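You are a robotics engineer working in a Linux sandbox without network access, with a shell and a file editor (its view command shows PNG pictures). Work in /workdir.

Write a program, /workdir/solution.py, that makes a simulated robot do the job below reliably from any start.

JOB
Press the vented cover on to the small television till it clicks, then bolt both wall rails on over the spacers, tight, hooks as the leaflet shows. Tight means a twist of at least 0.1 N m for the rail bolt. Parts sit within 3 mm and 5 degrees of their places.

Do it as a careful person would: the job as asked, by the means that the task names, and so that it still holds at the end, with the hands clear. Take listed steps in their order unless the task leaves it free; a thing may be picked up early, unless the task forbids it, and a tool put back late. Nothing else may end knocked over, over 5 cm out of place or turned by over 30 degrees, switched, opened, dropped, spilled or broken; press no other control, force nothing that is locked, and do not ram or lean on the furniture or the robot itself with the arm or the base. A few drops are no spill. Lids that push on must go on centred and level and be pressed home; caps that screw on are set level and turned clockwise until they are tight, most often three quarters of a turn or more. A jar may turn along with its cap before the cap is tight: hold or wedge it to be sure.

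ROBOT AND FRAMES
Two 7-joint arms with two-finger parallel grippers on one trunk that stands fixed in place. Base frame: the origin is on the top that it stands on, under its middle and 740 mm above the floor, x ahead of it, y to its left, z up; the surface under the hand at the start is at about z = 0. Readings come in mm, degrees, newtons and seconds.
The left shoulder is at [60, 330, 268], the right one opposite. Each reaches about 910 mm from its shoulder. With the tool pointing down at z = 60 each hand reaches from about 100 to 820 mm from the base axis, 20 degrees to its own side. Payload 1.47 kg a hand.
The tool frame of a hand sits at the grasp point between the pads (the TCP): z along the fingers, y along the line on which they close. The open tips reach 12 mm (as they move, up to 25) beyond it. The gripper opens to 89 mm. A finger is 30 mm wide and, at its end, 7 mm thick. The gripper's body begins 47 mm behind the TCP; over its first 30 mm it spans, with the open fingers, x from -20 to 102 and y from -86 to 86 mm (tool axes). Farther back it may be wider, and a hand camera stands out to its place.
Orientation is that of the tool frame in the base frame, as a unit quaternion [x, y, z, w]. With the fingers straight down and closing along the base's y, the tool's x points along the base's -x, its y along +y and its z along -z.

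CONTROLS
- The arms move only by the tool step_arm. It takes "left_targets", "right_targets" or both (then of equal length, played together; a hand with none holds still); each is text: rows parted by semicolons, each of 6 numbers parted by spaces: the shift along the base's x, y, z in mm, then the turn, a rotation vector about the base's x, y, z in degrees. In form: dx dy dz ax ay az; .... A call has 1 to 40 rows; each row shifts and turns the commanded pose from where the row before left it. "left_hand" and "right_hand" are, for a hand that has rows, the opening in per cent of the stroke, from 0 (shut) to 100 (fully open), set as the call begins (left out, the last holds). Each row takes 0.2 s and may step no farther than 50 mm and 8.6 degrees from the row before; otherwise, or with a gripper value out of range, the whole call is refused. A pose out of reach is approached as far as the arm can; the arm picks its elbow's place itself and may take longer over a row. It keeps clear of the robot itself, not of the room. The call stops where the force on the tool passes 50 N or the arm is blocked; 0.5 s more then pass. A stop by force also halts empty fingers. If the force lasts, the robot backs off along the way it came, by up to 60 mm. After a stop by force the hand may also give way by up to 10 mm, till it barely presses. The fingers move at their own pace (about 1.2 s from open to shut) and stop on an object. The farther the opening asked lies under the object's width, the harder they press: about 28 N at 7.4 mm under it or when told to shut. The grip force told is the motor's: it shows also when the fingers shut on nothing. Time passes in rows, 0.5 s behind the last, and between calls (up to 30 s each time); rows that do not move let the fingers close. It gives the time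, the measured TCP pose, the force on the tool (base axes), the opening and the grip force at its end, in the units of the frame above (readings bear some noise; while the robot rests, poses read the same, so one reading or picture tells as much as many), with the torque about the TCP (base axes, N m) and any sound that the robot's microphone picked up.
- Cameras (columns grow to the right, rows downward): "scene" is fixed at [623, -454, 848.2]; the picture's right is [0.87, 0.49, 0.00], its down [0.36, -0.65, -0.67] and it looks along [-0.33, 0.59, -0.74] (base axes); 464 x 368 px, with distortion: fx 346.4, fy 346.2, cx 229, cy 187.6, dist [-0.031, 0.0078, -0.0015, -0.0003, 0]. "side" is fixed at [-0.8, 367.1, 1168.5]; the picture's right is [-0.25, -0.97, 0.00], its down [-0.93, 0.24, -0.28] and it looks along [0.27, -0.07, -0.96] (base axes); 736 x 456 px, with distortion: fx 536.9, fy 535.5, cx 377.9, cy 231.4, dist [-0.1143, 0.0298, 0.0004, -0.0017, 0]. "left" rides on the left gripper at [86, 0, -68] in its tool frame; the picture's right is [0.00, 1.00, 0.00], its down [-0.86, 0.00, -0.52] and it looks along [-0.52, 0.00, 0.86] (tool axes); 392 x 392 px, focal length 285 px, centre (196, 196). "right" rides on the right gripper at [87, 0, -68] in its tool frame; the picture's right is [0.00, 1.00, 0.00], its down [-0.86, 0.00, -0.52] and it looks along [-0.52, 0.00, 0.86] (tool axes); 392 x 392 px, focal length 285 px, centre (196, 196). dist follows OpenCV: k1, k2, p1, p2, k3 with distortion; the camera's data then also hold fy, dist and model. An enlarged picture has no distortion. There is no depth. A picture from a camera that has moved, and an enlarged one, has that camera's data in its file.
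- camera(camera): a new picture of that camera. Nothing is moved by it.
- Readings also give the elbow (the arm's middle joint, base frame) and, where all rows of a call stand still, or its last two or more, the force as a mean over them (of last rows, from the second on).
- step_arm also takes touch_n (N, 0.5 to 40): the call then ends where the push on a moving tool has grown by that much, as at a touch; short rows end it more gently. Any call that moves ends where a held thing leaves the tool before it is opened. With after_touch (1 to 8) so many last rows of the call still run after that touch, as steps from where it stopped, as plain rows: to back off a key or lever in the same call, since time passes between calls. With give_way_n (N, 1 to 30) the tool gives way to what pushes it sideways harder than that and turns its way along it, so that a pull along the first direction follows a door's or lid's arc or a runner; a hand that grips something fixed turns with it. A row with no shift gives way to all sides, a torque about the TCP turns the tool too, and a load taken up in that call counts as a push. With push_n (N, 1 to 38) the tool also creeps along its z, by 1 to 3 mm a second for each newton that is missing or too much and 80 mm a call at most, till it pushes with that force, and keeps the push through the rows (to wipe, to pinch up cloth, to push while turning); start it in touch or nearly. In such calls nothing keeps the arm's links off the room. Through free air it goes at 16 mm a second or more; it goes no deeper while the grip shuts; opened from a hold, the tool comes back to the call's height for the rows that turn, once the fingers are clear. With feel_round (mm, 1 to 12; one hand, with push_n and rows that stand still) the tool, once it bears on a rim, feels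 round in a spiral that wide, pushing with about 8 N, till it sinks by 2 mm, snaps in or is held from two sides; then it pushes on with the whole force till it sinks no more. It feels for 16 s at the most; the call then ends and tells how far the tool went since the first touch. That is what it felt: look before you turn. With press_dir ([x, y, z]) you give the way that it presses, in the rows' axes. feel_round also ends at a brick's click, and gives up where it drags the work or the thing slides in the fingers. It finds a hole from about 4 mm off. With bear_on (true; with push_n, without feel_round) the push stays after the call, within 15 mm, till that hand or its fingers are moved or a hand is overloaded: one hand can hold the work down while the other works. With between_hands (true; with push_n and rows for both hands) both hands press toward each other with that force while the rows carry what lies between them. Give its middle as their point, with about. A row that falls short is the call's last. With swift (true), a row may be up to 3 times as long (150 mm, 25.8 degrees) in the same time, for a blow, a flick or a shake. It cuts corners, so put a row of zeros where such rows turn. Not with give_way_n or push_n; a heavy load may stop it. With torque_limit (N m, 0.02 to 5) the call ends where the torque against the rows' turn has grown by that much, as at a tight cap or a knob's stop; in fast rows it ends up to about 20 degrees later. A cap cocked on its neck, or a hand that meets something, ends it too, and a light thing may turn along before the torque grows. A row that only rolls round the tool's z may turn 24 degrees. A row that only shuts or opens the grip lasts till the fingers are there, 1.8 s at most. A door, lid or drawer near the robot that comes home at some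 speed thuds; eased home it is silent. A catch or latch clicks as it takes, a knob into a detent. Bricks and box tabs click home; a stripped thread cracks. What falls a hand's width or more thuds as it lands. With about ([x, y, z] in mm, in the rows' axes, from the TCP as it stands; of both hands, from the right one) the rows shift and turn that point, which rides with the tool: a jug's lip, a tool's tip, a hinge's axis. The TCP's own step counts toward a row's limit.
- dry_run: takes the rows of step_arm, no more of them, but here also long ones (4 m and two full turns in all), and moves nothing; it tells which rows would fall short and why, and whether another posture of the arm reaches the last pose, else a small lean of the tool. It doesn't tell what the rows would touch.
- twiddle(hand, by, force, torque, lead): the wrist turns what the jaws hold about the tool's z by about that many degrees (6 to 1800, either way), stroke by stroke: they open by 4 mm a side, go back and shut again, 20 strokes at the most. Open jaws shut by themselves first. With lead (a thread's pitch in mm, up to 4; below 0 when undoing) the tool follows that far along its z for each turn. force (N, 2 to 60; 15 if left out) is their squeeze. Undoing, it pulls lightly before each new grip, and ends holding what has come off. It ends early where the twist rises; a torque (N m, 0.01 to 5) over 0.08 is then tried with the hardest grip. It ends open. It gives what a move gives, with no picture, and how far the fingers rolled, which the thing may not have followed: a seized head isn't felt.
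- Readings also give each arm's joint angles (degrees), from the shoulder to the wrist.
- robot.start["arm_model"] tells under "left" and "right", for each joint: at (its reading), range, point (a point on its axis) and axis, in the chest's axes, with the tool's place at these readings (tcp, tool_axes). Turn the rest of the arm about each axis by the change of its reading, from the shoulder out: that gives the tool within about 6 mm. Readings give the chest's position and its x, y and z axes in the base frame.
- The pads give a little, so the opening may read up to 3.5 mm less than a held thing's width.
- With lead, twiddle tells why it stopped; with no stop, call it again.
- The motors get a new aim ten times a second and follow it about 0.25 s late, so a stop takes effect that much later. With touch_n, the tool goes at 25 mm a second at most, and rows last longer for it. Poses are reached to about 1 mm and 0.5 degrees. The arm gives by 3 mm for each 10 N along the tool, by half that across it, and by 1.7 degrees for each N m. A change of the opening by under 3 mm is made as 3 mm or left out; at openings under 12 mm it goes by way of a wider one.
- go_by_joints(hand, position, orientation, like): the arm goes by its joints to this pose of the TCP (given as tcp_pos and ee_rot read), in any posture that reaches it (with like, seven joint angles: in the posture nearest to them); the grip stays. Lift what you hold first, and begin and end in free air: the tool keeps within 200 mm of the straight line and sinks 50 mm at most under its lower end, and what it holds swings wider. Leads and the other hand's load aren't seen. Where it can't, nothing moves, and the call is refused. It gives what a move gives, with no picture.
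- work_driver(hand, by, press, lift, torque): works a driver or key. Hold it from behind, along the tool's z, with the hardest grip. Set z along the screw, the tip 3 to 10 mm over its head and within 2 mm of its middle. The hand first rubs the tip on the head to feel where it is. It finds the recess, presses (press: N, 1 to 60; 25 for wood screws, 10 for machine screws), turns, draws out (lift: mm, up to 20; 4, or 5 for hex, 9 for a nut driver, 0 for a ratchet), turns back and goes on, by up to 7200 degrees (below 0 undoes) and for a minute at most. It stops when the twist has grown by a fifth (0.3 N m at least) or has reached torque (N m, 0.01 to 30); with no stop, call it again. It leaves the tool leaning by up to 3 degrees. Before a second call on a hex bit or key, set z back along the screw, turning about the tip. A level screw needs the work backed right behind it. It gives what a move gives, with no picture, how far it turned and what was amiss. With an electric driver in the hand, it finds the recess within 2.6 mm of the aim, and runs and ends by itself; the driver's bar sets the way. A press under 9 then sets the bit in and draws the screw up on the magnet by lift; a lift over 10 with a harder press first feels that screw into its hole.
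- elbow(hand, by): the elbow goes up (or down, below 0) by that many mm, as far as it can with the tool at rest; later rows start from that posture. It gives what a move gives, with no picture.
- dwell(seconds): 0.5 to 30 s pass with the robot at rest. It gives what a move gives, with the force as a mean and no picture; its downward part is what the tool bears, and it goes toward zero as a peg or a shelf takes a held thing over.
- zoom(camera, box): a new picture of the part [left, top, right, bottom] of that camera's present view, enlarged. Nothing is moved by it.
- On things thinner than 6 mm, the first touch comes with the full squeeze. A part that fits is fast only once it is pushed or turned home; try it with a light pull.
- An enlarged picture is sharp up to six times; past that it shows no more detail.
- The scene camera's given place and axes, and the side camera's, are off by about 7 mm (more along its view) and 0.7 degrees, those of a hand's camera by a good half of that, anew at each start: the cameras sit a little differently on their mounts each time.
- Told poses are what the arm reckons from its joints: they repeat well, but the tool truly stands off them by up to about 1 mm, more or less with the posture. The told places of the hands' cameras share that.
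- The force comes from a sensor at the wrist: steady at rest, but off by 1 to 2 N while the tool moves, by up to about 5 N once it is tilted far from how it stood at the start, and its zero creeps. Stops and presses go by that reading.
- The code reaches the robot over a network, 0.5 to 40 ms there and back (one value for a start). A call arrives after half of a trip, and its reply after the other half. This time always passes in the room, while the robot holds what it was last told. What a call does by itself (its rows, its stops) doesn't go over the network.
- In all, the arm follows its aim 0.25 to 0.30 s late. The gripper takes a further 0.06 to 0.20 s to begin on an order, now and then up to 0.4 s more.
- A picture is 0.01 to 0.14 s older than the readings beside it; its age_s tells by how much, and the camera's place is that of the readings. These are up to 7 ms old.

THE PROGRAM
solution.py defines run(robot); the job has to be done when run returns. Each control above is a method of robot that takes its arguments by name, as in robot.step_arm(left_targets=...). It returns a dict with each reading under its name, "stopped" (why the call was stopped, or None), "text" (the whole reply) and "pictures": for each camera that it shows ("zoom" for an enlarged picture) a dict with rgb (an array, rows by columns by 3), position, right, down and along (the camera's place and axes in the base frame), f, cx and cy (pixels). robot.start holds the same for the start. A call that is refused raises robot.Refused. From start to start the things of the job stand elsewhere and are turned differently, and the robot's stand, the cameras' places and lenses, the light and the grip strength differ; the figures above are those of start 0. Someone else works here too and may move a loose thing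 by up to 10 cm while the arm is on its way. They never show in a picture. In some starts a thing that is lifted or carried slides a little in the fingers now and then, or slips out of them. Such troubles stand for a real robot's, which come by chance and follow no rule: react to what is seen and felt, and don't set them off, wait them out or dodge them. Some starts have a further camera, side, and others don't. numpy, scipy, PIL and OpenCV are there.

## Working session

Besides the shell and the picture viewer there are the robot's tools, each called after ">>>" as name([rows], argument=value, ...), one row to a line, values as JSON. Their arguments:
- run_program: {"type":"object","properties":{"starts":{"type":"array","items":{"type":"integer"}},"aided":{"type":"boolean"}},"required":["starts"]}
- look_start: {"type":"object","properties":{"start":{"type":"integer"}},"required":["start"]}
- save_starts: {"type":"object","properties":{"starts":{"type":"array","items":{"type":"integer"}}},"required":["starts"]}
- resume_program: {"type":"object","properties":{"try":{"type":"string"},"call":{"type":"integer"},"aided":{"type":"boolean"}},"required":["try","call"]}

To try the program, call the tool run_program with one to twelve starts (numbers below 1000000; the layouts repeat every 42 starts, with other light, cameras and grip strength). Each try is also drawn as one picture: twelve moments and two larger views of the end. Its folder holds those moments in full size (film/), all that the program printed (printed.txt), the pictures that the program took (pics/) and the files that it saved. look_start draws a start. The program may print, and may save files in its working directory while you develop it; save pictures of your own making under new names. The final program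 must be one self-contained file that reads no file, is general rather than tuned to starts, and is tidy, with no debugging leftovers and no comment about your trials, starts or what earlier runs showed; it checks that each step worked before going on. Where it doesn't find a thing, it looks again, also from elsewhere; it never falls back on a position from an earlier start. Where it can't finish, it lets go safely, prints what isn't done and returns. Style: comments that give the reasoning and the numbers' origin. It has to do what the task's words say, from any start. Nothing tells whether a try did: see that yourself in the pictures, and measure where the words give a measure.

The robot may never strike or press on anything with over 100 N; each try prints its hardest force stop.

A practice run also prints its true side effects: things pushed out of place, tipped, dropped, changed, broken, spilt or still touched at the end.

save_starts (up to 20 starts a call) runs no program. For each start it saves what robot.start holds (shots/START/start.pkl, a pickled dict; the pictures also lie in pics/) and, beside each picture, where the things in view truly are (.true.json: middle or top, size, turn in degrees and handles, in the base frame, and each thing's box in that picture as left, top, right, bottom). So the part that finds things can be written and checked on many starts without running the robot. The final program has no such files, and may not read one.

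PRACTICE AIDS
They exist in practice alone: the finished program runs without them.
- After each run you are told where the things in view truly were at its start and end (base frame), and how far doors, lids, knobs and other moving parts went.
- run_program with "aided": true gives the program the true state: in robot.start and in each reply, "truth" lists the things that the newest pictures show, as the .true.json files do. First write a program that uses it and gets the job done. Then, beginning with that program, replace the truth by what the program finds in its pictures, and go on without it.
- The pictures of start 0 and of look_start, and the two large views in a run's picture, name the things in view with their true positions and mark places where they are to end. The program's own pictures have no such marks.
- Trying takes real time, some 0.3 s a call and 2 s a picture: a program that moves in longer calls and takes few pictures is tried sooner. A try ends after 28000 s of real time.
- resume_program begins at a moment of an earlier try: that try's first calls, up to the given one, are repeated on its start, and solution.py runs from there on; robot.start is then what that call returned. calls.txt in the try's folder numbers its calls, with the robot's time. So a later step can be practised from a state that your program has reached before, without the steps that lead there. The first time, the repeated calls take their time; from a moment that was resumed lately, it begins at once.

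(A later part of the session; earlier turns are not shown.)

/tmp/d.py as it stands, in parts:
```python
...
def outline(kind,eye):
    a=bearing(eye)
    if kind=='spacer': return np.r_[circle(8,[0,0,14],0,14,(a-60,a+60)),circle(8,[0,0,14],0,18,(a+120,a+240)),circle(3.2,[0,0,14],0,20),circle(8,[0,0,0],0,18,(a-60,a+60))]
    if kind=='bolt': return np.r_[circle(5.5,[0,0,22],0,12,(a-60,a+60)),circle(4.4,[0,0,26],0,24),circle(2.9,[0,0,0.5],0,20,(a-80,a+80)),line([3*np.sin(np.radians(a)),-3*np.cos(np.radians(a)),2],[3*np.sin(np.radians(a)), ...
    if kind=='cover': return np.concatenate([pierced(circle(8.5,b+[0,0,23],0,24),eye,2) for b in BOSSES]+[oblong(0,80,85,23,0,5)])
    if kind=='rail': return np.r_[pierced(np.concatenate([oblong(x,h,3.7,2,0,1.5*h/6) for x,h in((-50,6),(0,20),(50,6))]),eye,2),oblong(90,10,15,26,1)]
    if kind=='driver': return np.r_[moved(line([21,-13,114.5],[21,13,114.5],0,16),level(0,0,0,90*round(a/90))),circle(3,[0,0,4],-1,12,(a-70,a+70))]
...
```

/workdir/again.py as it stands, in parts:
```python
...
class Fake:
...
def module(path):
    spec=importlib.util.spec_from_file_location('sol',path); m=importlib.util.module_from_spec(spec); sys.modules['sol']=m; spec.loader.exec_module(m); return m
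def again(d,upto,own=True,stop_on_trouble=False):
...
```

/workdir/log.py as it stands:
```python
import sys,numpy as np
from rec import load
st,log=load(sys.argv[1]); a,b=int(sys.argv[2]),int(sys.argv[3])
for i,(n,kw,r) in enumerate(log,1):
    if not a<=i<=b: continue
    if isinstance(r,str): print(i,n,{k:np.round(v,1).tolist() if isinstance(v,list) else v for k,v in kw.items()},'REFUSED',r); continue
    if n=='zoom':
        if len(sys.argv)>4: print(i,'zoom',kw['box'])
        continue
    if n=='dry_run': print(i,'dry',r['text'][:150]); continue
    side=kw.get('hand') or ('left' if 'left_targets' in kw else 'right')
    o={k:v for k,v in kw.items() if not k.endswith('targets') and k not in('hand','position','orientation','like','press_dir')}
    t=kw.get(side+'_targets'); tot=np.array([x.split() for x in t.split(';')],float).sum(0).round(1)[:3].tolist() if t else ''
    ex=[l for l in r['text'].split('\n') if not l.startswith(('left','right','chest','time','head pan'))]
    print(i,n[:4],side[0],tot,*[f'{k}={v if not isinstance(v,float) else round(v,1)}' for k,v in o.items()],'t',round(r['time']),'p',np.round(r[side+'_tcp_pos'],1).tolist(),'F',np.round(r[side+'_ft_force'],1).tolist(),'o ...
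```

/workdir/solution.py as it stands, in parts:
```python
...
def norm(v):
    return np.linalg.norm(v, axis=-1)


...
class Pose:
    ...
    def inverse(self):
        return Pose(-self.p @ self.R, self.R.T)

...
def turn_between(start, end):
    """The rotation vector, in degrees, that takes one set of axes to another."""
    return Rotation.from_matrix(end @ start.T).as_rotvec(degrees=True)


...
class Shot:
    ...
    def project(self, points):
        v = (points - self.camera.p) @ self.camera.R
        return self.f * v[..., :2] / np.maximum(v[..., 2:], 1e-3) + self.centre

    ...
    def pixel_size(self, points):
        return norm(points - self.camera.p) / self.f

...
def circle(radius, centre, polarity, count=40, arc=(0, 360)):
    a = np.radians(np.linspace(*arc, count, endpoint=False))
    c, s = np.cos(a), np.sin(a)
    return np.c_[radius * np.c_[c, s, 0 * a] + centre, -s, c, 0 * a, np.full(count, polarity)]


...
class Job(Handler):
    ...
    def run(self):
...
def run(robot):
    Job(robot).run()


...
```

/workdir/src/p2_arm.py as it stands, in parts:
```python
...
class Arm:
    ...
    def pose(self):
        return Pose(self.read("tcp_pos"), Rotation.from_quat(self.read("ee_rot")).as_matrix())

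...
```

```bash
cd /workdir && python3 summ.py runs/028* | cut -c1-900; tail -22 runs/028_start149/notes.txt | grep -v truth | cut -c1-250; grep -h "drive\|in hand driver\|peek driver\|mark . bolt" runs/028_start132/notes.txt | tail -32 | cut -c1-200
```

```text
028_start126 calls 471 | 144 spacer felt -0.4 | 225!fit_spacer (3,) a spacer had first to be stood on a free spot | 304 rail error (array([ 0.4, -1.1]), 0.48) | 341 bolt touch 2.0 [0.4 1.7] | 362 hand bolt 1 [ 0. 0.1 -0.8] -6.6 0.66 | 362 peek bolt off(tool) [ 2. -0.3 -2.7] tilt 0 6.6 yaw | 365 hand bolt 1 [ 0. -0.1 1.2] 4.3 0.88 | 415 bolt touch 2.0 [0.3 0.4] | 438 drive 0.0 3.2 [-3.1 1.8] [ 0.11 -0.04 0.1 ] ['heard: click', 'stopped: the twist has grown'] | 445 drive 0.0 3.5 [-2.1 1.7] [ 0.07 -0.04 0.1 ] ['heard: click', 'stopped: the twist has grown'] | 449 hand driver 1 [ 0. -0. -2.8] 0.0 1.0 | 452 drive 0.0 2.4 [-1. 0.1] [ 0.08 -0.04 0.09] ['heard: click', 'stopped: the twist has grown'] | 465 hand driver 1 [-0. 0. -5.8] 0.0 1.0
028_start132 calls 429 | 148!fit_spacer (2,) the spacer has been moved | 192!fit_spacer (3,) a spacer had first to be stood on a free spot | 288 hand bolt 1 [ 0. 0.7 -0.7] -6.1 0.77 | 288 peek bolt off(tool) [ 1. -0.7 -2. ] tilt 1 6.1 yaw | 291 hand bolt 1 [ 0. -0.3 1. ] 3.3 0.7 | 291 peek bolt off(tool) [ 0.4 0. -0.2] tilt 6 3.3 yaw | 347 bolt touch 2 2.0 | 388 hand driver 1 [ 0. 0. -5.3] 0.0 1.0 | 406 drive 0.0 -1.8 [-0.4 -1.1] [ 0.06 -0.02 0.1 ] ['heard: click', 'stopped: the twist has grown'] | 408!tighten (2,) the bolt was not driven home | 410 hand driver 1 [ 0. 0. -4.4] 0.0 1.0 | 425 hand driver 1 [ 0. 0. -2.6] 0.0 1.0
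028_start133 calls 441 | 72 hand cover 1 [0. 0. 1.1] -0.8 0.46 | 94!fit_spacer (0,) the spacer has been moved | 277 bolt touch 2.6 [-0.3 -0.8] | 301 bolt touch 2.1 [ 0.2 -1.5] | 361!fit_bolt (3,) a bolt had first to be stood on a free spot | 389 bolt touch 2.3 [0.3 0.2] | 402 peek driver off(tool) [2.1 0.1 0. ] tilt 1 0.1 yaw 0 | 414 peek driver off(tool) [ 2.1 0.1 -0.5] tilt 1 0.1 yaw 0
028_start137 calls 479 | 28 cal right 32 0.42 err [-2.774, -6.291, 6.698, -0.146, 0.681, -0.12] tv | 104 hand cover 1 [ 0. -0. 1.3] 0.7 0.46 | 133 mark 0 boss [-4.5 2.9] | 142 mark 0 spacer [-3.8 2.1] | 163 mark 1 boss [-4.2 0.3] | 168 mark 1 spacer [-4. 0.] | 189 mark 2 boss [-2.3 2.9] | 198 mark 2 spacer [-2. 3.5] | 217 mark 3 boss [-1.9 1. ] | 221 spacer felt 0.1 | 224 mark 3 spacer [-3.4 1. ] | 240 mark 3 spacer [-3.4 0.5] | 247 rail error (array([-0.5, -1.5]), 1.25) | 285 mark 1 spacer [-4.3 0.6] | 292 rail error (array([-0.7, -0.9]), 0.92) | 326 mark 0 bolt [-5.4 3.2] | 354 mark 1 bolt [-5.6 1.2] | 371 peek bolt off(tool) [-2.5 -0.2 0.6] tilt 0 0.1 yaw | 381 mark 2 bolt [-1.8 3. ] | 385!fit_bolt (3,) the hand has no room at the bolt | 397 hand bolt 0 [-1. -0.1 0. ] 0.0 0.46 | 399 hand bolt 1 [ 0. 0.1 -1.3] -3.5 0.7 | 401 hand bolt 1 [ 0. -0.1 -0.6] 3.2 0.7 | 405!fit_bolt (3,) a bol
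028_start140 calls 413 | 25 cal right 32 0.4 err [-0.844, -6.214, -0.683, -0.267, 0.095, -0.45] tv | 73 hand cover 1 [-0. 0.3 1.4] 0.4 0.45 | 76 hand cover 1 [-0. 0.3 1.7] 0.7 0.45 | 82 cover touch 2.5 | 186 spacer felt -0.3 | 202 hand rail 1 [ 0. 0.2 -0.1] -3.8 0.82 | 218 rail error (array([0.1, 1. ]), 0.72) | 232 rail error (array([0.2, 0.8]), -0.26)
028_start149 calls 147 | 145!fit_spacer (3,) no hand can take a spacer | 147!fit_spacer (3,) no hand can take a spacer | 147!fit_spacer (3,) no hand can take a spacer | 147!fit_spacer (3,) no hand can take a spacer | 147!fit_spacer (3,) no hand can take a spacer | 147!fit_spacer (3,) no hand can take a spacer | 147!fit_spacer (3,) no hand can take a spacer | 147!fit_spacer (3,) no hand can take a spacer
028_start155 calls 421 | 69 hand cover 1 [ 0. -0.1 0.9] 0.1 0.45 | 72 hand cover 1 [ 0. -0. 0.9] -0.2 0.47 | 105 spacer felt -0.2 | 269 bolt touch 2.1 [-1.1 -0.7] | 296 bolt touch 2.0 [ 0.3 -1.1] | 308!fit_bolt (2,) the hand has no room at the bolt | 403 drive 0.0 3.6 [-0.1 -1.9] [-0.06 -0.08 0.08] ['heard: click', 'stopped: the twist has grown']
028_start165 calls 404 | 187 spacer felt 0.4 | 286 hand bolt 1 [ 0. -0.4 -0.8] -5.8 0.75 | 286 peek bolt off(tool) [ 1.1 -0.3 -1.9] tilt 2 5.8 yaw | 289 hand bolt 1 [0. 0.3 1.2] 3.3 0.84 | 289 peek bolt off(tool) [ 0.3 -0.3 -0.5] tilt 6 3.4 yaw | 299 bolt touch 2 14.5 | 300 bolt felt -0.8 | 352 bolt touch 2.4 [-0.3 -0.2]
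139 peek spacer off(tool) [0.3 0.8 0. ] tilt 0 0.3 yaw 
140   ring 1.0 1.4
140 mark 2 boss [-0.4 -0.1]
142 spacer touch -0.1
145   ring 1.0 1.42
145 mark 2 spacer [-0.2  0.3]
145 TROUBLE fit_spacer (3,) no hand can take a spacer
147 TROUBLE fit_spacer (3,) no hand can take a spacer
147 TROUBLE fit_spacer (3,) no hand can take a spacer
147 TROUBLE fit_spacer (3,) no hand can take a spacer
147 TROUBLE fit_spacer (3,) no hand can take a spacer
147 TROUBLE fit_spacer (3,) no hand can take a spacer
147 TROUBLE fit_spacer (3,) no hand can take a spacer
147 TROUBLE fit_spacer (3,) no hand can take a spacer
375 mark 3 bolt [-0.1  0.3]
377 measure driver 1 [-0.1 -1.3  0. ]
380 measure driver 1 [-0.3  0.1  0. ]
383 grip driver right 42.1 [-0.4  0.2 -0.2] 0
384 in hand driver 0 [ 0.7  0.  -0. ] 0.0 1.0
384 peek driver off(tool) [1.2 0.1 0. ] tilt 0 0.2 yaw 0
386 in hand driver 1 [0.  0.  0.1] 0.0 1.0
386 peek driver off(tool) [ 0.6 -0.1 -0.1] tilt 0 0.1 yaw 0
388 in hand driver 1 [ 0.   0.  -5.3] 0.0 1.0
388 peek driver off(tool) [ 1.6 -0.  -0.1] tilt 0 0.3 yaw 0
389 mark 0 bolt [-0.5  0.6]
392 drive 0.0 3.6 [-0.4 -1.4] [ 0.07 -0.04  0.09] ['heard: click', 'stopped: the twist has grown']
396 in hand driver 1 [0.  0.  0.4] 0.0 1.0
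396 peek driver off(tool) [ 1.1 -0.   0.1] tilt 0 0.2 yaw 0
397 mark 1 bolt [-0.4  0.3]
399 drive 0.0 3.5 [ 0.  -1.2] [ 0.04 -0.03  0.1 ] ['heard: click', 'stopped: the twist has grown']
403 in hand driver 1 [-0.  -0.   0.5] 0.0 1.0
403 peek driver off(tool) [ 1.1 -0.1  0.7] tilt 0 0.1 yaw 0
404 mark 2 bolt [0.4 0.6]
406 drive 0.0 -1.8 [-0.4 -1.1] [ 0.06 -0.02  0.1 ] ['heard: click', 'stopped: the twist has grown']
408 TROUBLE tighten (2,) the bolt was not driven home
408 truth [('l spacer', [401.0, 60.0, 62.0], 169.0, 0), ('l spacer', [300.0, 61.0, 62.0], 86.0, 0), ('l spacer', [301.0, 161.0, 62.0], 114.0, 0), ('l spacer', [400.0, 161.0, 62.0], -82.0, 0), ('all ra
410 in hand driver 1 [ 0.   0.  -4.4] 0.0 1.0
410 peek driver off(tool) [ 1.1 -0.5  1. ] tilt 0 0.2 yaw 0
411 mark 2 bolt [0.1 1.8]
413 drive 0.0 2.7 [ 0.1 -1.5] [ 0.05 -0.04  0.1 ] ['heard: click', 'stopped: the twist has grown']
417 in hand driver 1 [0.  0.  0.2] 0.0 1.0
417 peek driver off(tool) [1.  0.1 0.8] tilt 0 0.1 yaw 0
418 mark 3 bolt [-0.   0.6]
420 drive 0.0 2.6 [ 0.3 -0.4] [ 0.01 -0.02  0.1 ] ['heard: click', 'stopped: the twist has grown']
425 in hand driver 1 [ 0.   0.  -2.6] 0.0 1.0
425 peek driver off(tool) [0.1 0.5 1.5] tilt 1 0.1 yaw 0
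```

```bash
cd /workdir && cat > /tmp/t149.py <<'EOF'
import sys; sys.path.insert(0,'/workdir')
from again import *
m,job=again('runs/028_start149',147,stop_on_trouble=False)
for t in job.room.things: print(t.kind,t.pose.p.round(),round(t.pose.yaw),round(t.pose.tilt),t.fitted,len(t.failed), t.shape if t.kind=='other' else '')
EOF
python3 /tmp/t149.py; python3 log.py runs/028_start149 138 150 z | cut -c1-200
```

```text
Stopped, as no hand can take a spacer. Not done: set spacer 4, lay the left rail, lay the right rail, put in bolt 1, put in bolt 2, put in bolt 3, put in bolt 4, tighten bolt 1, tighten bolt 2, tighten bolt 3, tighten bolt 4, put the driver back
cover [350. 210.  36.] 0 0 True 0 
other [544. 578.   0.] 31 0 False 0 [(0, 0, 18.349044799804688, 100.23121643066406, 0, 0, 32)]
spacer [300. 160.  55.] 90 0 True 0 
spacer [400. 160.  55.] 150 0 True 0 
spacer [300. 260.  55.] -90 0 True 0 
spacer [139. 261.   8.] 160 90 False 0 
rail [ 423. -252.    0.] 86 0 False 0 
rail [ 264. -295.    0.] 163 0 False 0 
bolt block [ 310. -216.    0.] 0 0 False 0 
driver [ 531. -126.    6.] 57 0 False 0 
tool block [ 531. -126.    0.] 57 0 False 0 
bolt [ 439. -118.    0.] 0 0 False 0 
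bolt [ 122. -146.    0.] 0 0 False 0 
bolt [173. -72.   0.] 0 0 False 0 
bolt [ 59. -49.   0.] 0 0 False 0 
138 go_b l  t 175 p [300.3, 260.8, 136.1] F [0.5, 0.2, 0.2] o 15.3
139 zoom [155, 202, 247, 294]
140 zoom [166, 158, 232, 224]
141 step l [-0.4, -0.1, -38.0] t 176 p [300.1, 260.3, 98.2] F [0.4, 0.2, 0.1] o 15.3
142 step l [0.0, 0.0, -13.6] touch_n=3 t 180 p [299.8, 260.3, 86.0] F [0.2, 0.2, 0.9] o 15.3 stopped in row 15 (left hand): the force on the tool changed by as much as was asked; the commanded pose no
143 step l [0.0, 0.0, 0.0] left_hand=29.3 t 181 p [299.8, 260.3, 85.9] F [0.2, 0.0, 0.1] o 25.8
144 step l [0.0, 0.0, 40.0] t 182 p [300.1, 260.3, 125.8] F [0.1, 0.1, 0.0] o 25.8
145 zoom [167, 178, 233, 244]
146 step l [0.0, 0.0, 8.0] t 185 p [299.8, 260.3, 134.1] F [0.2, 0.1, 0.0] o 25.8
147 step l [0.0, 0.0, 9.2] t 186 p [299.7, 260.6, 143.4] F [0.1, 0.2, 0.0] o 25.8
148 go_b l  t 189 p [306.4, 469.6, 298.7] F [0.1, 0.1, -0.1] o 25.8
149 go_b l  t 191 p [124.0, 571.4, 450.0] F [0.0, 0.0, -0.2] o 25.8
```

```bash
cd /workdir && for s in 126:362 132:288 165:286 137:399; do d=runs/028_start${s%:*}; n=${s#*:}; awk -v n=$n '$1>=n-6 && $1<=n+4' $d/notes.txt | grep -v truth| cut -c1-120; echo; done; sed -n 1,30p runs/028_start137/notes.txt | cut -c1-170; cat rec.py | head -40
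```

```text
359 grip bolt right 10.8 [ 0.4 -0.3  0. ] 20
360 in hand bolt 0 [-1.4 -0.2  0. ] 0.0 0.61
360 peek bolt off(tool) [ 0.2  0.3 -0.1] tilt 0 0.1 yaw 
362 in hand bolt 1 [ 0.   0.1 -0.8] -6.6 0.66
362 peek bolt off(tool) [ 2.  -0.3 -2.7] tilt 0 6.6 yaw 
365 in hand bolt 1 [ 0.  -0.1  1.2] 4.3 0.88
365 peek bolt off(tool) [ 0.  -0.5 -0.1] tilt 6 4.2 yaw 
366   slot 0.76 1.0 [0.4 0.4]

285 grip bolt right 10.8 [ 0.1 -0.3  0.6] 20
286 in hand bolt 0 [-0.8 -0.2  0. ] 0.0 0.79
286 peek bolt off(tool) [-0.2  0.1  0.1] tilt 1 0.1 yaw 
288 in hand bolt 1 [ 0.   0.7 -0.7] -6.1 0.77
288 peek bolt off(tool) [ 1.  -0.7 -2. ] tilt 1 6.1 yaw 
291 in hand bolt 1 [ 0.  -0.3  1. ] 3.3 0.7
291 peek bolt off(tool) [ 0.4  0.  -0.2] tilt 6 3.3 yaw 
292   slot 0.96 1.0 [ 0.6 -0.2]

280 measure bolt 0.63 [-0.3 -0.1  0. ]
283 grip bolt right 10.8 [ 0.   0.4 -0.3] 20
284 in hand bolt 0 [-1.   0.1  0. ] 0.0 0.73
284 peek bolt off(tool) [-0.3 -0.6  0.1] tilt 2 0.1 yaw 
286 in hand bolt 1 [ 0.  -0.4 -0.8] -5.8 0.75
286 peek bolt off(tool) [ 1.1 -0.3 -1.9] tilt 2 5.8 yaw 
289 in hand bolt 1 [0.  0.3 1.2] 3.3 0.84
289 peek bolt off(tool) [ 0.3 -0.3 -0.5] tilt 6 3.4 yaw 
290   slot 0.7 1.0 [0.5 0.8]

393 measure bolt 0.52 [ 0.  -0.1  0. ]
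396 grip bolt right 10.8 [-0.2  0.   0.2] 33
397 in hand bolt 0 [-1.  -0.1  0. ] 0.0 0.46
397 peek bolt off(tool) [ 1.4 -0.6 -0.9] tilt 1 0.2 yaw 
399 in hand bolt 1 [ 0.   0.1 -1.3] -3.5 0.7
399 peek bolt off(tool) [ 1.7 -0.4 -1. ] tilt 1 0.2 yaw 
401 in hand bolt 1 [ 0.  -0.1 -0.6] 3.2 0.7
401 peek bolt off(tool) [ 1.4 -0.1 -0.1] tilt 1 0.3 yaw 

28 cal right 32 0.42 err [-2.774, -6.291, 6.698, -0.146, 0.681, -0.12] tv [349.94, 210.33, 0.0, 0.13]
48 cal left 32 0.3 err [-3.817, 0.603, 3.823, 0.368, 0.219, -0.364] tv [350.21, 209.86, 0.0, -0.2]
54 survey left [ 331. -164.  425.] {'cover': 0, 'spacer': 0, 'rail': 2, 'bolt': 3, 'driver': 0, 'bolt block': 1, 'other': 0}
60 survey left [257. 600. 437.] {'cover': 1, 'spacer': 3, 'rail': 2, 'bolt': 3, 'driver': 0, 'bolt block': 1, 'other': 2}
66 survey left [ 380. -177.  437.] {'cover': 1, 'spacer': 3, 'rail': 2, 'bolt': 4, 'driver': 1, 'bolt block': 1, 'other': 2}
72 survey left [195. 693. 426.] {'cover': 1, 'spacer': 3, 'rail': 2, 'bolt': 4, 'driver': 1, 'bolt block': 1, 'other': 2}
79 survey left [199. -30. 426.] {'cover': 1, 'spacer': 3, 'rail': 2, 'bolt': 4, 'driver': 1, 'bolt block': 1, 'other': 2}
85 survey left [483. 591. 425.] {'cover': 1, 'spacer': 4, 'rail': 2, 'bolt': 4, 'driver': 1, 'bolt block': 1, 'other': 1}
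89 measure cover 1.0 [-0.2 -0.1  0. ]
92 measure cover 0.89 [0.4 0.5 0. ]
99 grip cover left 36.0 [ 0.3  0.2 -0.5] 0
101 in hand cover 1 [ 0.  -0.   1.2] 0.7 0.52
101 peek cover off(tool) [1.4 0.  0.4] tilt 0 0.3 yaw 1
104 in hand cover 1 [ 0.  -0.   1.3] 0.7 0.46
104 peek cover off(tool) [ 0.6 -0.4  0.2] tilt 0 0.2 yaw 0
106 cover touch 3.4
110 cover -1.4 True [-11.4   4.7  29. ]
116 measure spacer 1.0 [ 0.9 -0.7  0. ]
119 measure spacer 1.0 [-0.2 -0.6  0. ]
125 grip spacer left 15.5 [0.2 0.3 0.1] 0
126 in hand spacer 0 [0.1 0.  0. ] 0.0 0.8
126 peek spacer off(tool) [ 0.1 -0.4  0. ] tilt 0 0.1 yaw 
128 in hand spacer 1 [ 0. -0.  0.] -0.0 0.84
128 peek spacer off(tool) [-0.4 -0.5  0.2] tilt 0 0.1 yaw 
132 in hand spacer 1 [ 0.  -0.   0.1] 0.1 0.81
132 peek spacer off(tool) [ 0.3 -0.2 -0.1] tilt 0 0.1 yaw 
133   ring 1.0 0.3
133 mark 0 boss [-4.5  2.9]
139 spacer touch -0.1
142   ring 0.93 0.79
import pickle,cv2,numpy as np,sys
def load(d):
    start,log=pickle.load(open(d+'/rec.pkl','rb'))
    return start,log
def pic(reply):
    p=dict(reply['pictures']['zoom']); p['rgb']=cv2.imdecode(p['rgb'],1); return p
if __name__=='__main__':
    # rec.py dir cols scale [from to step | list]
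    from mont import mont
    st,log=load(sys.argv[1]); ims=[]
    sel=eval(sys.argv[4]) if len(sys.argv)>4 else range(1,len(log)+1)
    for i,(n,kw,r) in enumerate(log,1):
        if n=='zoom' and i in sel:
            im=pic(r)['rgb'][...,::-1].copy(); cv2.putText(im,f"{i} {kw['camera'][0]}",(3,14),0,0.5,(0,255,255),1); ims.append(im)
    print(len(ims)); mont(ims,'v/a.png',int(sys.argv[2]),float(sys.argv[3]))
def shots(log,start=None,S=None,errs=None):
    """yields (call no, side, Shot, readings, raw picture)"""
    rd=dict(start or {})
    for i,(n,kw,r) in enumerate(log,1):
        if isinstance(r,str): continue
        rd.update(r)
        if n=='zoom':
            d=pic(r);side=kw['camera']
            u,_,vt=np.linalg.svd(np.array([d['right'],d['down'],d['along']]).T@S.CAMERA_AXES.T)
            tool=S.Pose(rd[side+'_tcp_pos'],u@vt)
            cam=tool*S.Pose(S.CAMERA_PLACE,S.CAMERA_AXES)
            if errs: cam=cam*S.nudge(errs[side])
            yield i,side,S.Shot(d['rgb'].astype(np.float32),d['f'],np.array([d['cx'],d['cy']])-.5,tool,cam,rd[side+'_opening']),dict(rd),d
```

```bash
cd /workdir && python3 log.py runs/028_start137 103 114 | cut -c1-260; python3 log.py runs/028_start165 68 82 | cut -c1-200; grep -h "^[0-9]* cover " runs/02[158]*/notes.txt | paste - - | cut -c1-100; python3 rec.py runs/028_start126 4 0.8 "[360,362,365]"; cp v/a.png v/a1.png; python3 rec.py runs/028_start165 4 0.8 "[284,286,289]"; python3 -c "
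import cv2,numpy as np
a=cv2.imread('v/a1.png');b=cv2.imread('v/a.png');cv2.imwrite('v/a.png',np.vstack([a,b]))"
```

```text
103 go_b l  t 141 p [350.6, 209.5, 141.4] F [-0.2, 0.2, -1.2] o 36.0
105 step l [0.0, 0.0, -41.0] t 143 p [350.5, 210.0, 100.2] F [-0.4, 0.0, -1.1] o 36.0
106 step l [0.0, 0.0, -15.5] touch_n=6 t 145 p [349.9, 209.7, 89.6] F [-0.4, 0.0, -1.2] o 36.0 stopped in row 9 (left hand): the force on the tool changed by as much as was asked; the commanded pose now li
107 step l [0.0, 0.0, 0.0] push_n=10 t 146 p [349.6, 209.6, 88.0] F [-9.3, 1.3, 10.3] o 36.0
108 step l [0.0, 0.0, 0.0] push_n=30 t 148 p [349.7, 209.8, 86.8] F [-13.1, 5.0, 26.8] o 36.0
109 step l [0.0, 0.0, 0.0] push_n=8 feel_round=4 t 164 p [348.2, 212.1, 86.0] F [-0.4, 2.3, 6.7] o 36.5 the left tool went since the first touch: [-1.4, 2.2, -0.8]
110 step l [0.0, 0.0, 0.0] push_n=30 t 166 p [348.7, 211.8, 84.8] F [-11.4, 4.7, 29.0] o 36.5 heard: snap
111 step l [0.0, 0.0, 0.0] left_hand=56.3 t 167 p [348.5, 211.9, 84.8] F [-0.4, 0.0, 0.0] o 50.5
112 step l [0.0, 0.0, 60.0] t 169 p [347.0, 213.1, 132.3] F [-0.4, -0.1, 0.0] o 50.5
113 go_b l  t 172 p [496.9, 491.5, 147.1] F [-0.3, -0.1, 0.0] o 50.5
114 go_b l  t 174 p [558.5, 756.4, 120.2] F [-0.3, 0.2, -0.5] o 50.5
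72 go_b l  t 100 p [520.1, 346.7, 320.3] F [0.3, 0.0, -0.2] o 88.8
73 go_b l  t 102 p [200.0, 591.8, 199.3] F [-0.1, 0.2, 0.0] o 88.8
76 dry every row is in reach
77 step l [-0.4, 0.7, -110.0] left_hand=60.8 t 106 p [198.7, 592.5, 89.4] F [0.0, 0.1, -0.3] o 54.0
79 step l [-0.6, 0.1, 0.0] t 107 p [198.8, 592.5, 89.5] F [0.1, 0.0, -0.1] o 54.0
80 step l [-0.4, 0.3, -0.2] t 108 p [198.0, 593.8, 89.2] F [0.2, 0.5, -0.3] o 54.0
81 step l [0.1, -0.6, 0.0] t 109 p [197.9, 592.6, 89.4] F [0.3, 0.0, -0.1] o 54.0
82 step l [0.1, 0.1, -0.1] t 110 p [197.9, 592.6, 89.4] F [0.3, -0.1, -0.2] o 54.0
87 cover touch 3.1	89 cover -0.4 True [-12.5   9.2  28.2]
76 cover touch 0.8	78 cover -0.7 True [-10.   10.3  28.3]
96 cover touch 0.8	98 cover -0.7 True [-14.2   5.7  29.4]
116 cover touch 0.8	118 cover -0.6 True [-13.7   6.   29.3]
73 cover touch 0.7	75 cover -0.6 True [-9.7 10.7 27. ]
85 cover touch 0.9	87 cover -0.4 True [-13.7  -7.9  29.1]
80 cover touch 0.9	82 cover -0.6 True [-13.7   5.9  28.9]
86 cover touch 0.6	88 cover -0.8 True [-9.6 16.7 29.6]
105 cover touch 2.6	107 cover -0.7 True [-14.8   6.3  29.6]
81 cover touch 0.4	83 cover -0.7 True [-6.5 13.4 28.5]
88 cover touch 3.7	90 cover -0.8 True [-14.9   6.8  30.1]
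88 cover touch 2.9	90 cover -0.7 True [-11.9  11.2  28.5]
83 cover touch 0.4	85 cover -0.9 True [-12.8   5.9  29.3]
85 cover touch 1.2	87 cover -0.5 True [-14.3   6.2  29.8]
122 cover touch 2.1	124 cover -0.5 True [-15.1   6.1  29.1]
79 cover touch 3.9	81 cover -0.8 True [-14.6   4.4  27.3]
83 cover touch 1.0	85 cover -0.3 True [-12.    4.8  26.5]
116 cover touch 4.6	118 cover 3.4 True [-10.   -7.6  27.4]
92 cover touch 3.3	94 cover -0.7 True [-16.6   5.2  29.6]
107 cover touch 0.7	109 cover -0.7 True [-14.1   6.2  29.4]
104 cover touch 2.8	106 cover -0.5 True [-12.7   9.2  28.6]
83 cover touch 2.8	85 cover 1.3 True [-13.6   2.1  28.7]
87 cover touch 2.8	89 cover -0.4 True [-11.2   8.6  28. ]
116 cover touch 0.6	118 cover -0.6 True [-13.8   5.7  29.5]
78 cover touch 0.7	80 cover -0.7 True [-10.8   8.3  27.9]
80 cover touch 0.8	82 cover -0.7 True [-12.4   5.3  27.2]
106 cover touch 3.4	110 cover -1.4 True [-11.4   4.7  29. ]
82 cover touch 2.5	84 cover -0.7 True [-12.8  10.9  28.9]
77 cover touch 3.3	79 cover -0.4 True [-14.6   6.2  29.5]
78 cover touch 0.9	80 cover -0.3 True [-10.4  10.3  27.4]
92 cover touch 0.9	94 cover -0.4 True [-14.    5.6  29. ]
3
3
```

View /workdir/v/a.png

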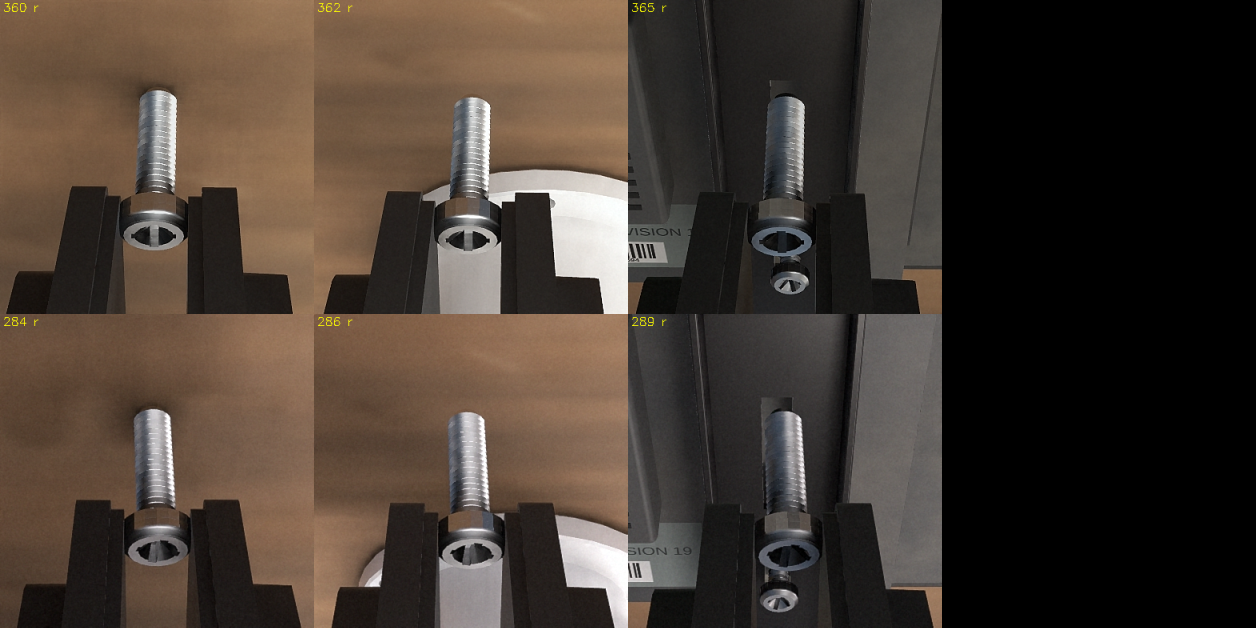

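```bash
cd /workdir && cat > /tmp/ih.py <<'EOF'
import sys; sys.path.insert(0,'/workdir')
import numpy as np, again as A, io, contextlib
def go(d):
    m=A.module(d+'/solution.py'); m.peek=lambda a:None
    f=A.Fake(d,9999); job=m.Job(f); out=[]
    fit0=m.fit
    def fit(shot,outline,start,spans,grain):
        pose,ag=fit0(shot,outline,start,spans,grain)
        if sys._getframe(1).f_code.co_name=='measure_grip':
            L=sys._getframe(1).f_locals
            if L['lifted'] and L['kind'] in('bolt','spacer'):
                a,b=start(outline[:,:3]),pose(outline[:,:3]); ch=start.inverse()*pose
                im=(m.norm(shot.project(a)-shot.project(b))*shot.pixel_size(a))
                d3=m.norm(a-b).mean()
                if d3>0.9: out.append(f"{d[5:]} {f.n} {L['kind']} pitch {np.degrees(np.arcsin(shot.tool.R[2,0])):.0f} dz {ch.p[2]:.1f} tilt {m.turn_between(np.eye(3),ch.R)[1]:.1f} ag {ag:.2f} d3 {d3:.1f} im {im.mean():.2f} max {im.max():.2f}")
        return pose,ag
    m.fit=fit; m.note=lambda *a:None
    with contextlib.redirect_stdout(io.StringIO()):
        try: job.run()
        except A.End: pass
    return out
if __name__=='__main__':
    from multiprocessing import Pool
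    with Pool(2,maxtasksperchild=1) as p:
        for o in p.imap(go,sys.argv[1:]): print('\n'.join(o),flush=True)
EOF
OMP_NUM_THREADS=1 timeout 570 python3 /tmp/ih.py runs/028_* runs/025_start12[4579] runs/025_start13[014] | grep .
```

```text
028_start126 362 bolt pitch -20 dz -0.8 tilt -6.6 ag 0.66 d3 2.7 im 1.16 max 1.74
028_start126 365 bolt pitch -14 dz 1.2 tilt 4.3 ag 0.88 d3 2.5 im 1.01 max 1.69
028_start132 288 bolt pitch -20 dz -0.7 tilt -6.1 ag 0.77 d3 2.5 im 1.22 max 1.70
028_start132 291 bolt pitch -14 dz 1.0 tilt 3.3 ag 0.70 d3 1.8 im 0.85 max 1.33
028_start132 365 bolt pitch 0 dz 1.5 tilt -1.9 ag 0.84 d3 1.5 im 1.25 max 1.58
028_start137 399 bolt pitch -33 dz -1.3 tilt -3.5 ag 0.70 d3 1.0 im 0.70 max 1.10
028_start137 401 bolt pitch -33 dz -0.6 tilt 3.2 ag 0.70 d3 1.3 im 1.26 max 1.57
028_start140 327 bolt pitch 40 dz -1.4 tilt -0.5 ag 0.70 d3 1.3 im 0.15 max 0.22
028_start140 330 bolt pitch 40 dz -1.6 tilt -0.7 ag 0.73 d3 1.6 im 0.18 max 0.23
028_start165 286 bolt pitch -20 dz -0.8 tilt -5.8 ag 0.75 d3 2.5 im 1.10 max 1.58
028_start165 289 bolt pitch -14 dz 1.2 tilt 3.3 ag 0.84 d3 2.1 im 0.93 max 1.45
025_start127 99 spacer pitch -0 dz 1.7 tilt 0.1 ag 0.79 d3 1.7 im 1.31 max 1.44
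025_start127 122 spacer pitch 0 dz 1.6 tilt -0.0 ag 0.89 d3 1.6 im 1.23 max 1.36
025_start127 253 bolt pitch 30 dz 1.0 tilt 0.2 ag 0.71 d3 1.2 im 0.69 max 0.76
025_start127 302 bolt pitch -10 dz 0.1 tilt -10.3 ag 0.98 d3 2.6 im 1.36 max 3.20
025_start129 318 bolt pitch 0 dz 6.5 tilt -0.5 ag 0.98 d3 6.5 im 4.64 max 5.20
025_start129 331 bolt pitch 1 dz 1.0 tilt -0.8 ag 0.98 d3 1.0 im 0.72 max 0.83
```

```bash
cd /workdir && python3 log.py runs/028_start155 302 318 | cut -c1-330; python3 log.py runs/028_start137 381 396 | cut -c1-330; grep -n "grip bolt" runs/028_start155/notes.txt
```

```text
302 go_b r  t 357 p [249.0, -514.8, 362.3] F [0.8, 0.3, -0.9] o 88.8
303 go_b r  t 358 p [311.3, -372.9, 268.6] F [0.0, 0.4, -0.6] o 88.8
304 go_b r  t 360 p [253.1, -229.9, 180.3] F [0.0, 0.2, -0.3] o 88.8
305 go_b r  t 362 p [117.7, -186.4, 109.1] F [0.3, 0.6, -0.5] o 88.8
308 dry right hand would fall short: row 6 (row 6: the arm would meet the robot's body; short by 7.0 mm and 0.0 degrees; no clear posture reaches the last pos
309 step r [0.0, 0.0, 8.0] t 364 p [117.5, -186.1, 116.7] F [0.3, 0.4, -0.2] o 88.8
310 step r [0.0, 0.0, 25.9] t 365 p [117.3, -187.0, 142.9] F [0.4, 0.4, -0.2] o 88.8
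311 go_b r  t 371 p [113.2, 52.1, 124.6] F [0.3, 0.1, -0.5] o 88.8
314 dry every row is in reach
315 step r [-10.2, 4.0, -49.2] right_hand=27.0 t 373 p [103.3, 56.0, 75.0] F [0.8, 0.2, -0.3] o 24.0
317 step r [-0.3, 0.2, 0.0] t 374 p [103.1, 56.2, 75.5] F [0.3, 0.6, -0.3] o 24.0
318 step r [-0.0, 0.3, -0.3] t 375 p [103.1, 56.2, 75.4] F [0.5, 0.5, -0.1] o 24.0
382 go_b r  t 477 p [228.4, 43.5, 174.5] F [0.0, -0.1, -0.5] o 13.5
383 go_b r  t 478 p [125.1, -205.7, 116.9] F [0.1, 0.0, 0.1] o 13.5
386 step r [0.0, 0.0, 8.0] t 481 p [125.1, -205.5, 124.4] F [0.0, -0.1, 0.0] o 13.5
387 step r [0.0, 0.0, 18.1] t 482 p [125.4, -205.6, 143.0] F [0.1, -0.2, -0.3] o 13.5
388 go_b r  t 484 p [102.5, -178.5, 104.0] F [0.1, 0.0, -0.1] o 13.5
391 dry every row is in reach
392 step r [0.9, -28.0, -41.9] right_hand=23.6 t 486 p [103.3, -207.0, 62.1] F [0.2, -0.2, 0.1] o 20.8
394 step r [0.0, -0.1, 0.0] t 487 p [103.3, -206.8, 62.2] F [0.1, -0.3, 0.1] o 20.8
395 step r [0.0, -16.3, -25.2] touch_n=7 t 489 p [103.5, -223.4, 36.7] F [0.1, 0.0, 0.0] o 20.8
396 step r [0.0, 0.0, 0.0] right_hand=0.0 t 491 p [103.5, -223.4, 36.7] F [0.1, 0.1, 0.0] o 10.8
99:260 grip bolt left 10.5 [-0.  -0.5 -0.1] 0
112:283 grip bolt left 10.5 [ 0.6  0.  -0.1] 0
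128:323 grip bolt right 10.8 [-0.2  0.1  0.5] 10
141:349 grip bolt right 10.8 [ 0.1  0.7 -0.4] 30
```

```bash
cd /workdir && cat > /tmp/ih2.py <<'EOF'
import sys; sys.path.insert(0,'/workdir')
import numpy as np, again as A, io, contextlib, cv2, pickle
def go(arg):
    d,calls=arg.split(':'); calls=eval(calls)
    m=A.module(d+'/solution.py'); m.peek=lambda a:None
    f=A.Fake(d,max(calls)); job=m.Job(f); out=[]
    fit0=m.fit
    def fit(shot,outline,start,spans,grain):
        pose,ag=fit0(shot,outline,start,spans,grain)
        if sys._getframe(1).f_code.co_name=='measure_grip' and f.n in calls:
            im=cv2.resize(shot.rgb[...,::-1].astype(np.uint8),None,fx=2,fy=2,interpolation=cv2.INTER_CUBIC)
            for P,c in ((start,(0,255,0)),(pose,(0,0,255))):
                for u,v in shot.project(P(outline[:,:3])): cv2.circle(im,(int(2*u+1),int(2*v+1)),1,c,-1)
            out.append(im[160:700,240:560])
        return pose,ag
    m.fit=fit; m.note=lambda *a:None
    with contextlib.redirect_stdout(io.StringIO()):
        try: job.run()
        except A.End: pass
    return out
if __name__=='__main__':
    from multiprocessing import Pool
    with Pool(2,maxtasksperchild=1) as p:
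        cv2.imwrite('v/a.png',np.hstack([i for o in p.map(go,sys.argv[1:]) for i in o]))
EOF
OMP_NUM_THREADS=1 python3 /tmp/ih2.py "runs/028_start165:[284,286]" "runs/025_start127:[297,299,302]"; grep -A3 -B3 "^302 in hand" runs/025_start127/notes.txt | cut -c1-120
```

```text
297 peek bolt off(tool) [-0.3  0.7  0. ] tilt 0 0.1 yaw 
299 in hand bolt 1 [0. 0. 0.] -1.5 0.98
299 peek bolt off(tool) [0.1 0.8 0.4] tilt 0 0.1 yaw 
302 in hand bolt 1 [ 0.  -0.   0.1] -10.3 0.98
302 peek bolt off(tool) [ 2.2 -0.1 -1.8] tilt 10 10.3 yaw 
303   slot 0.83 1.0 [ 1.3 -0.1]
305 bolt touch -0.2 [-1.6  1.5]
```

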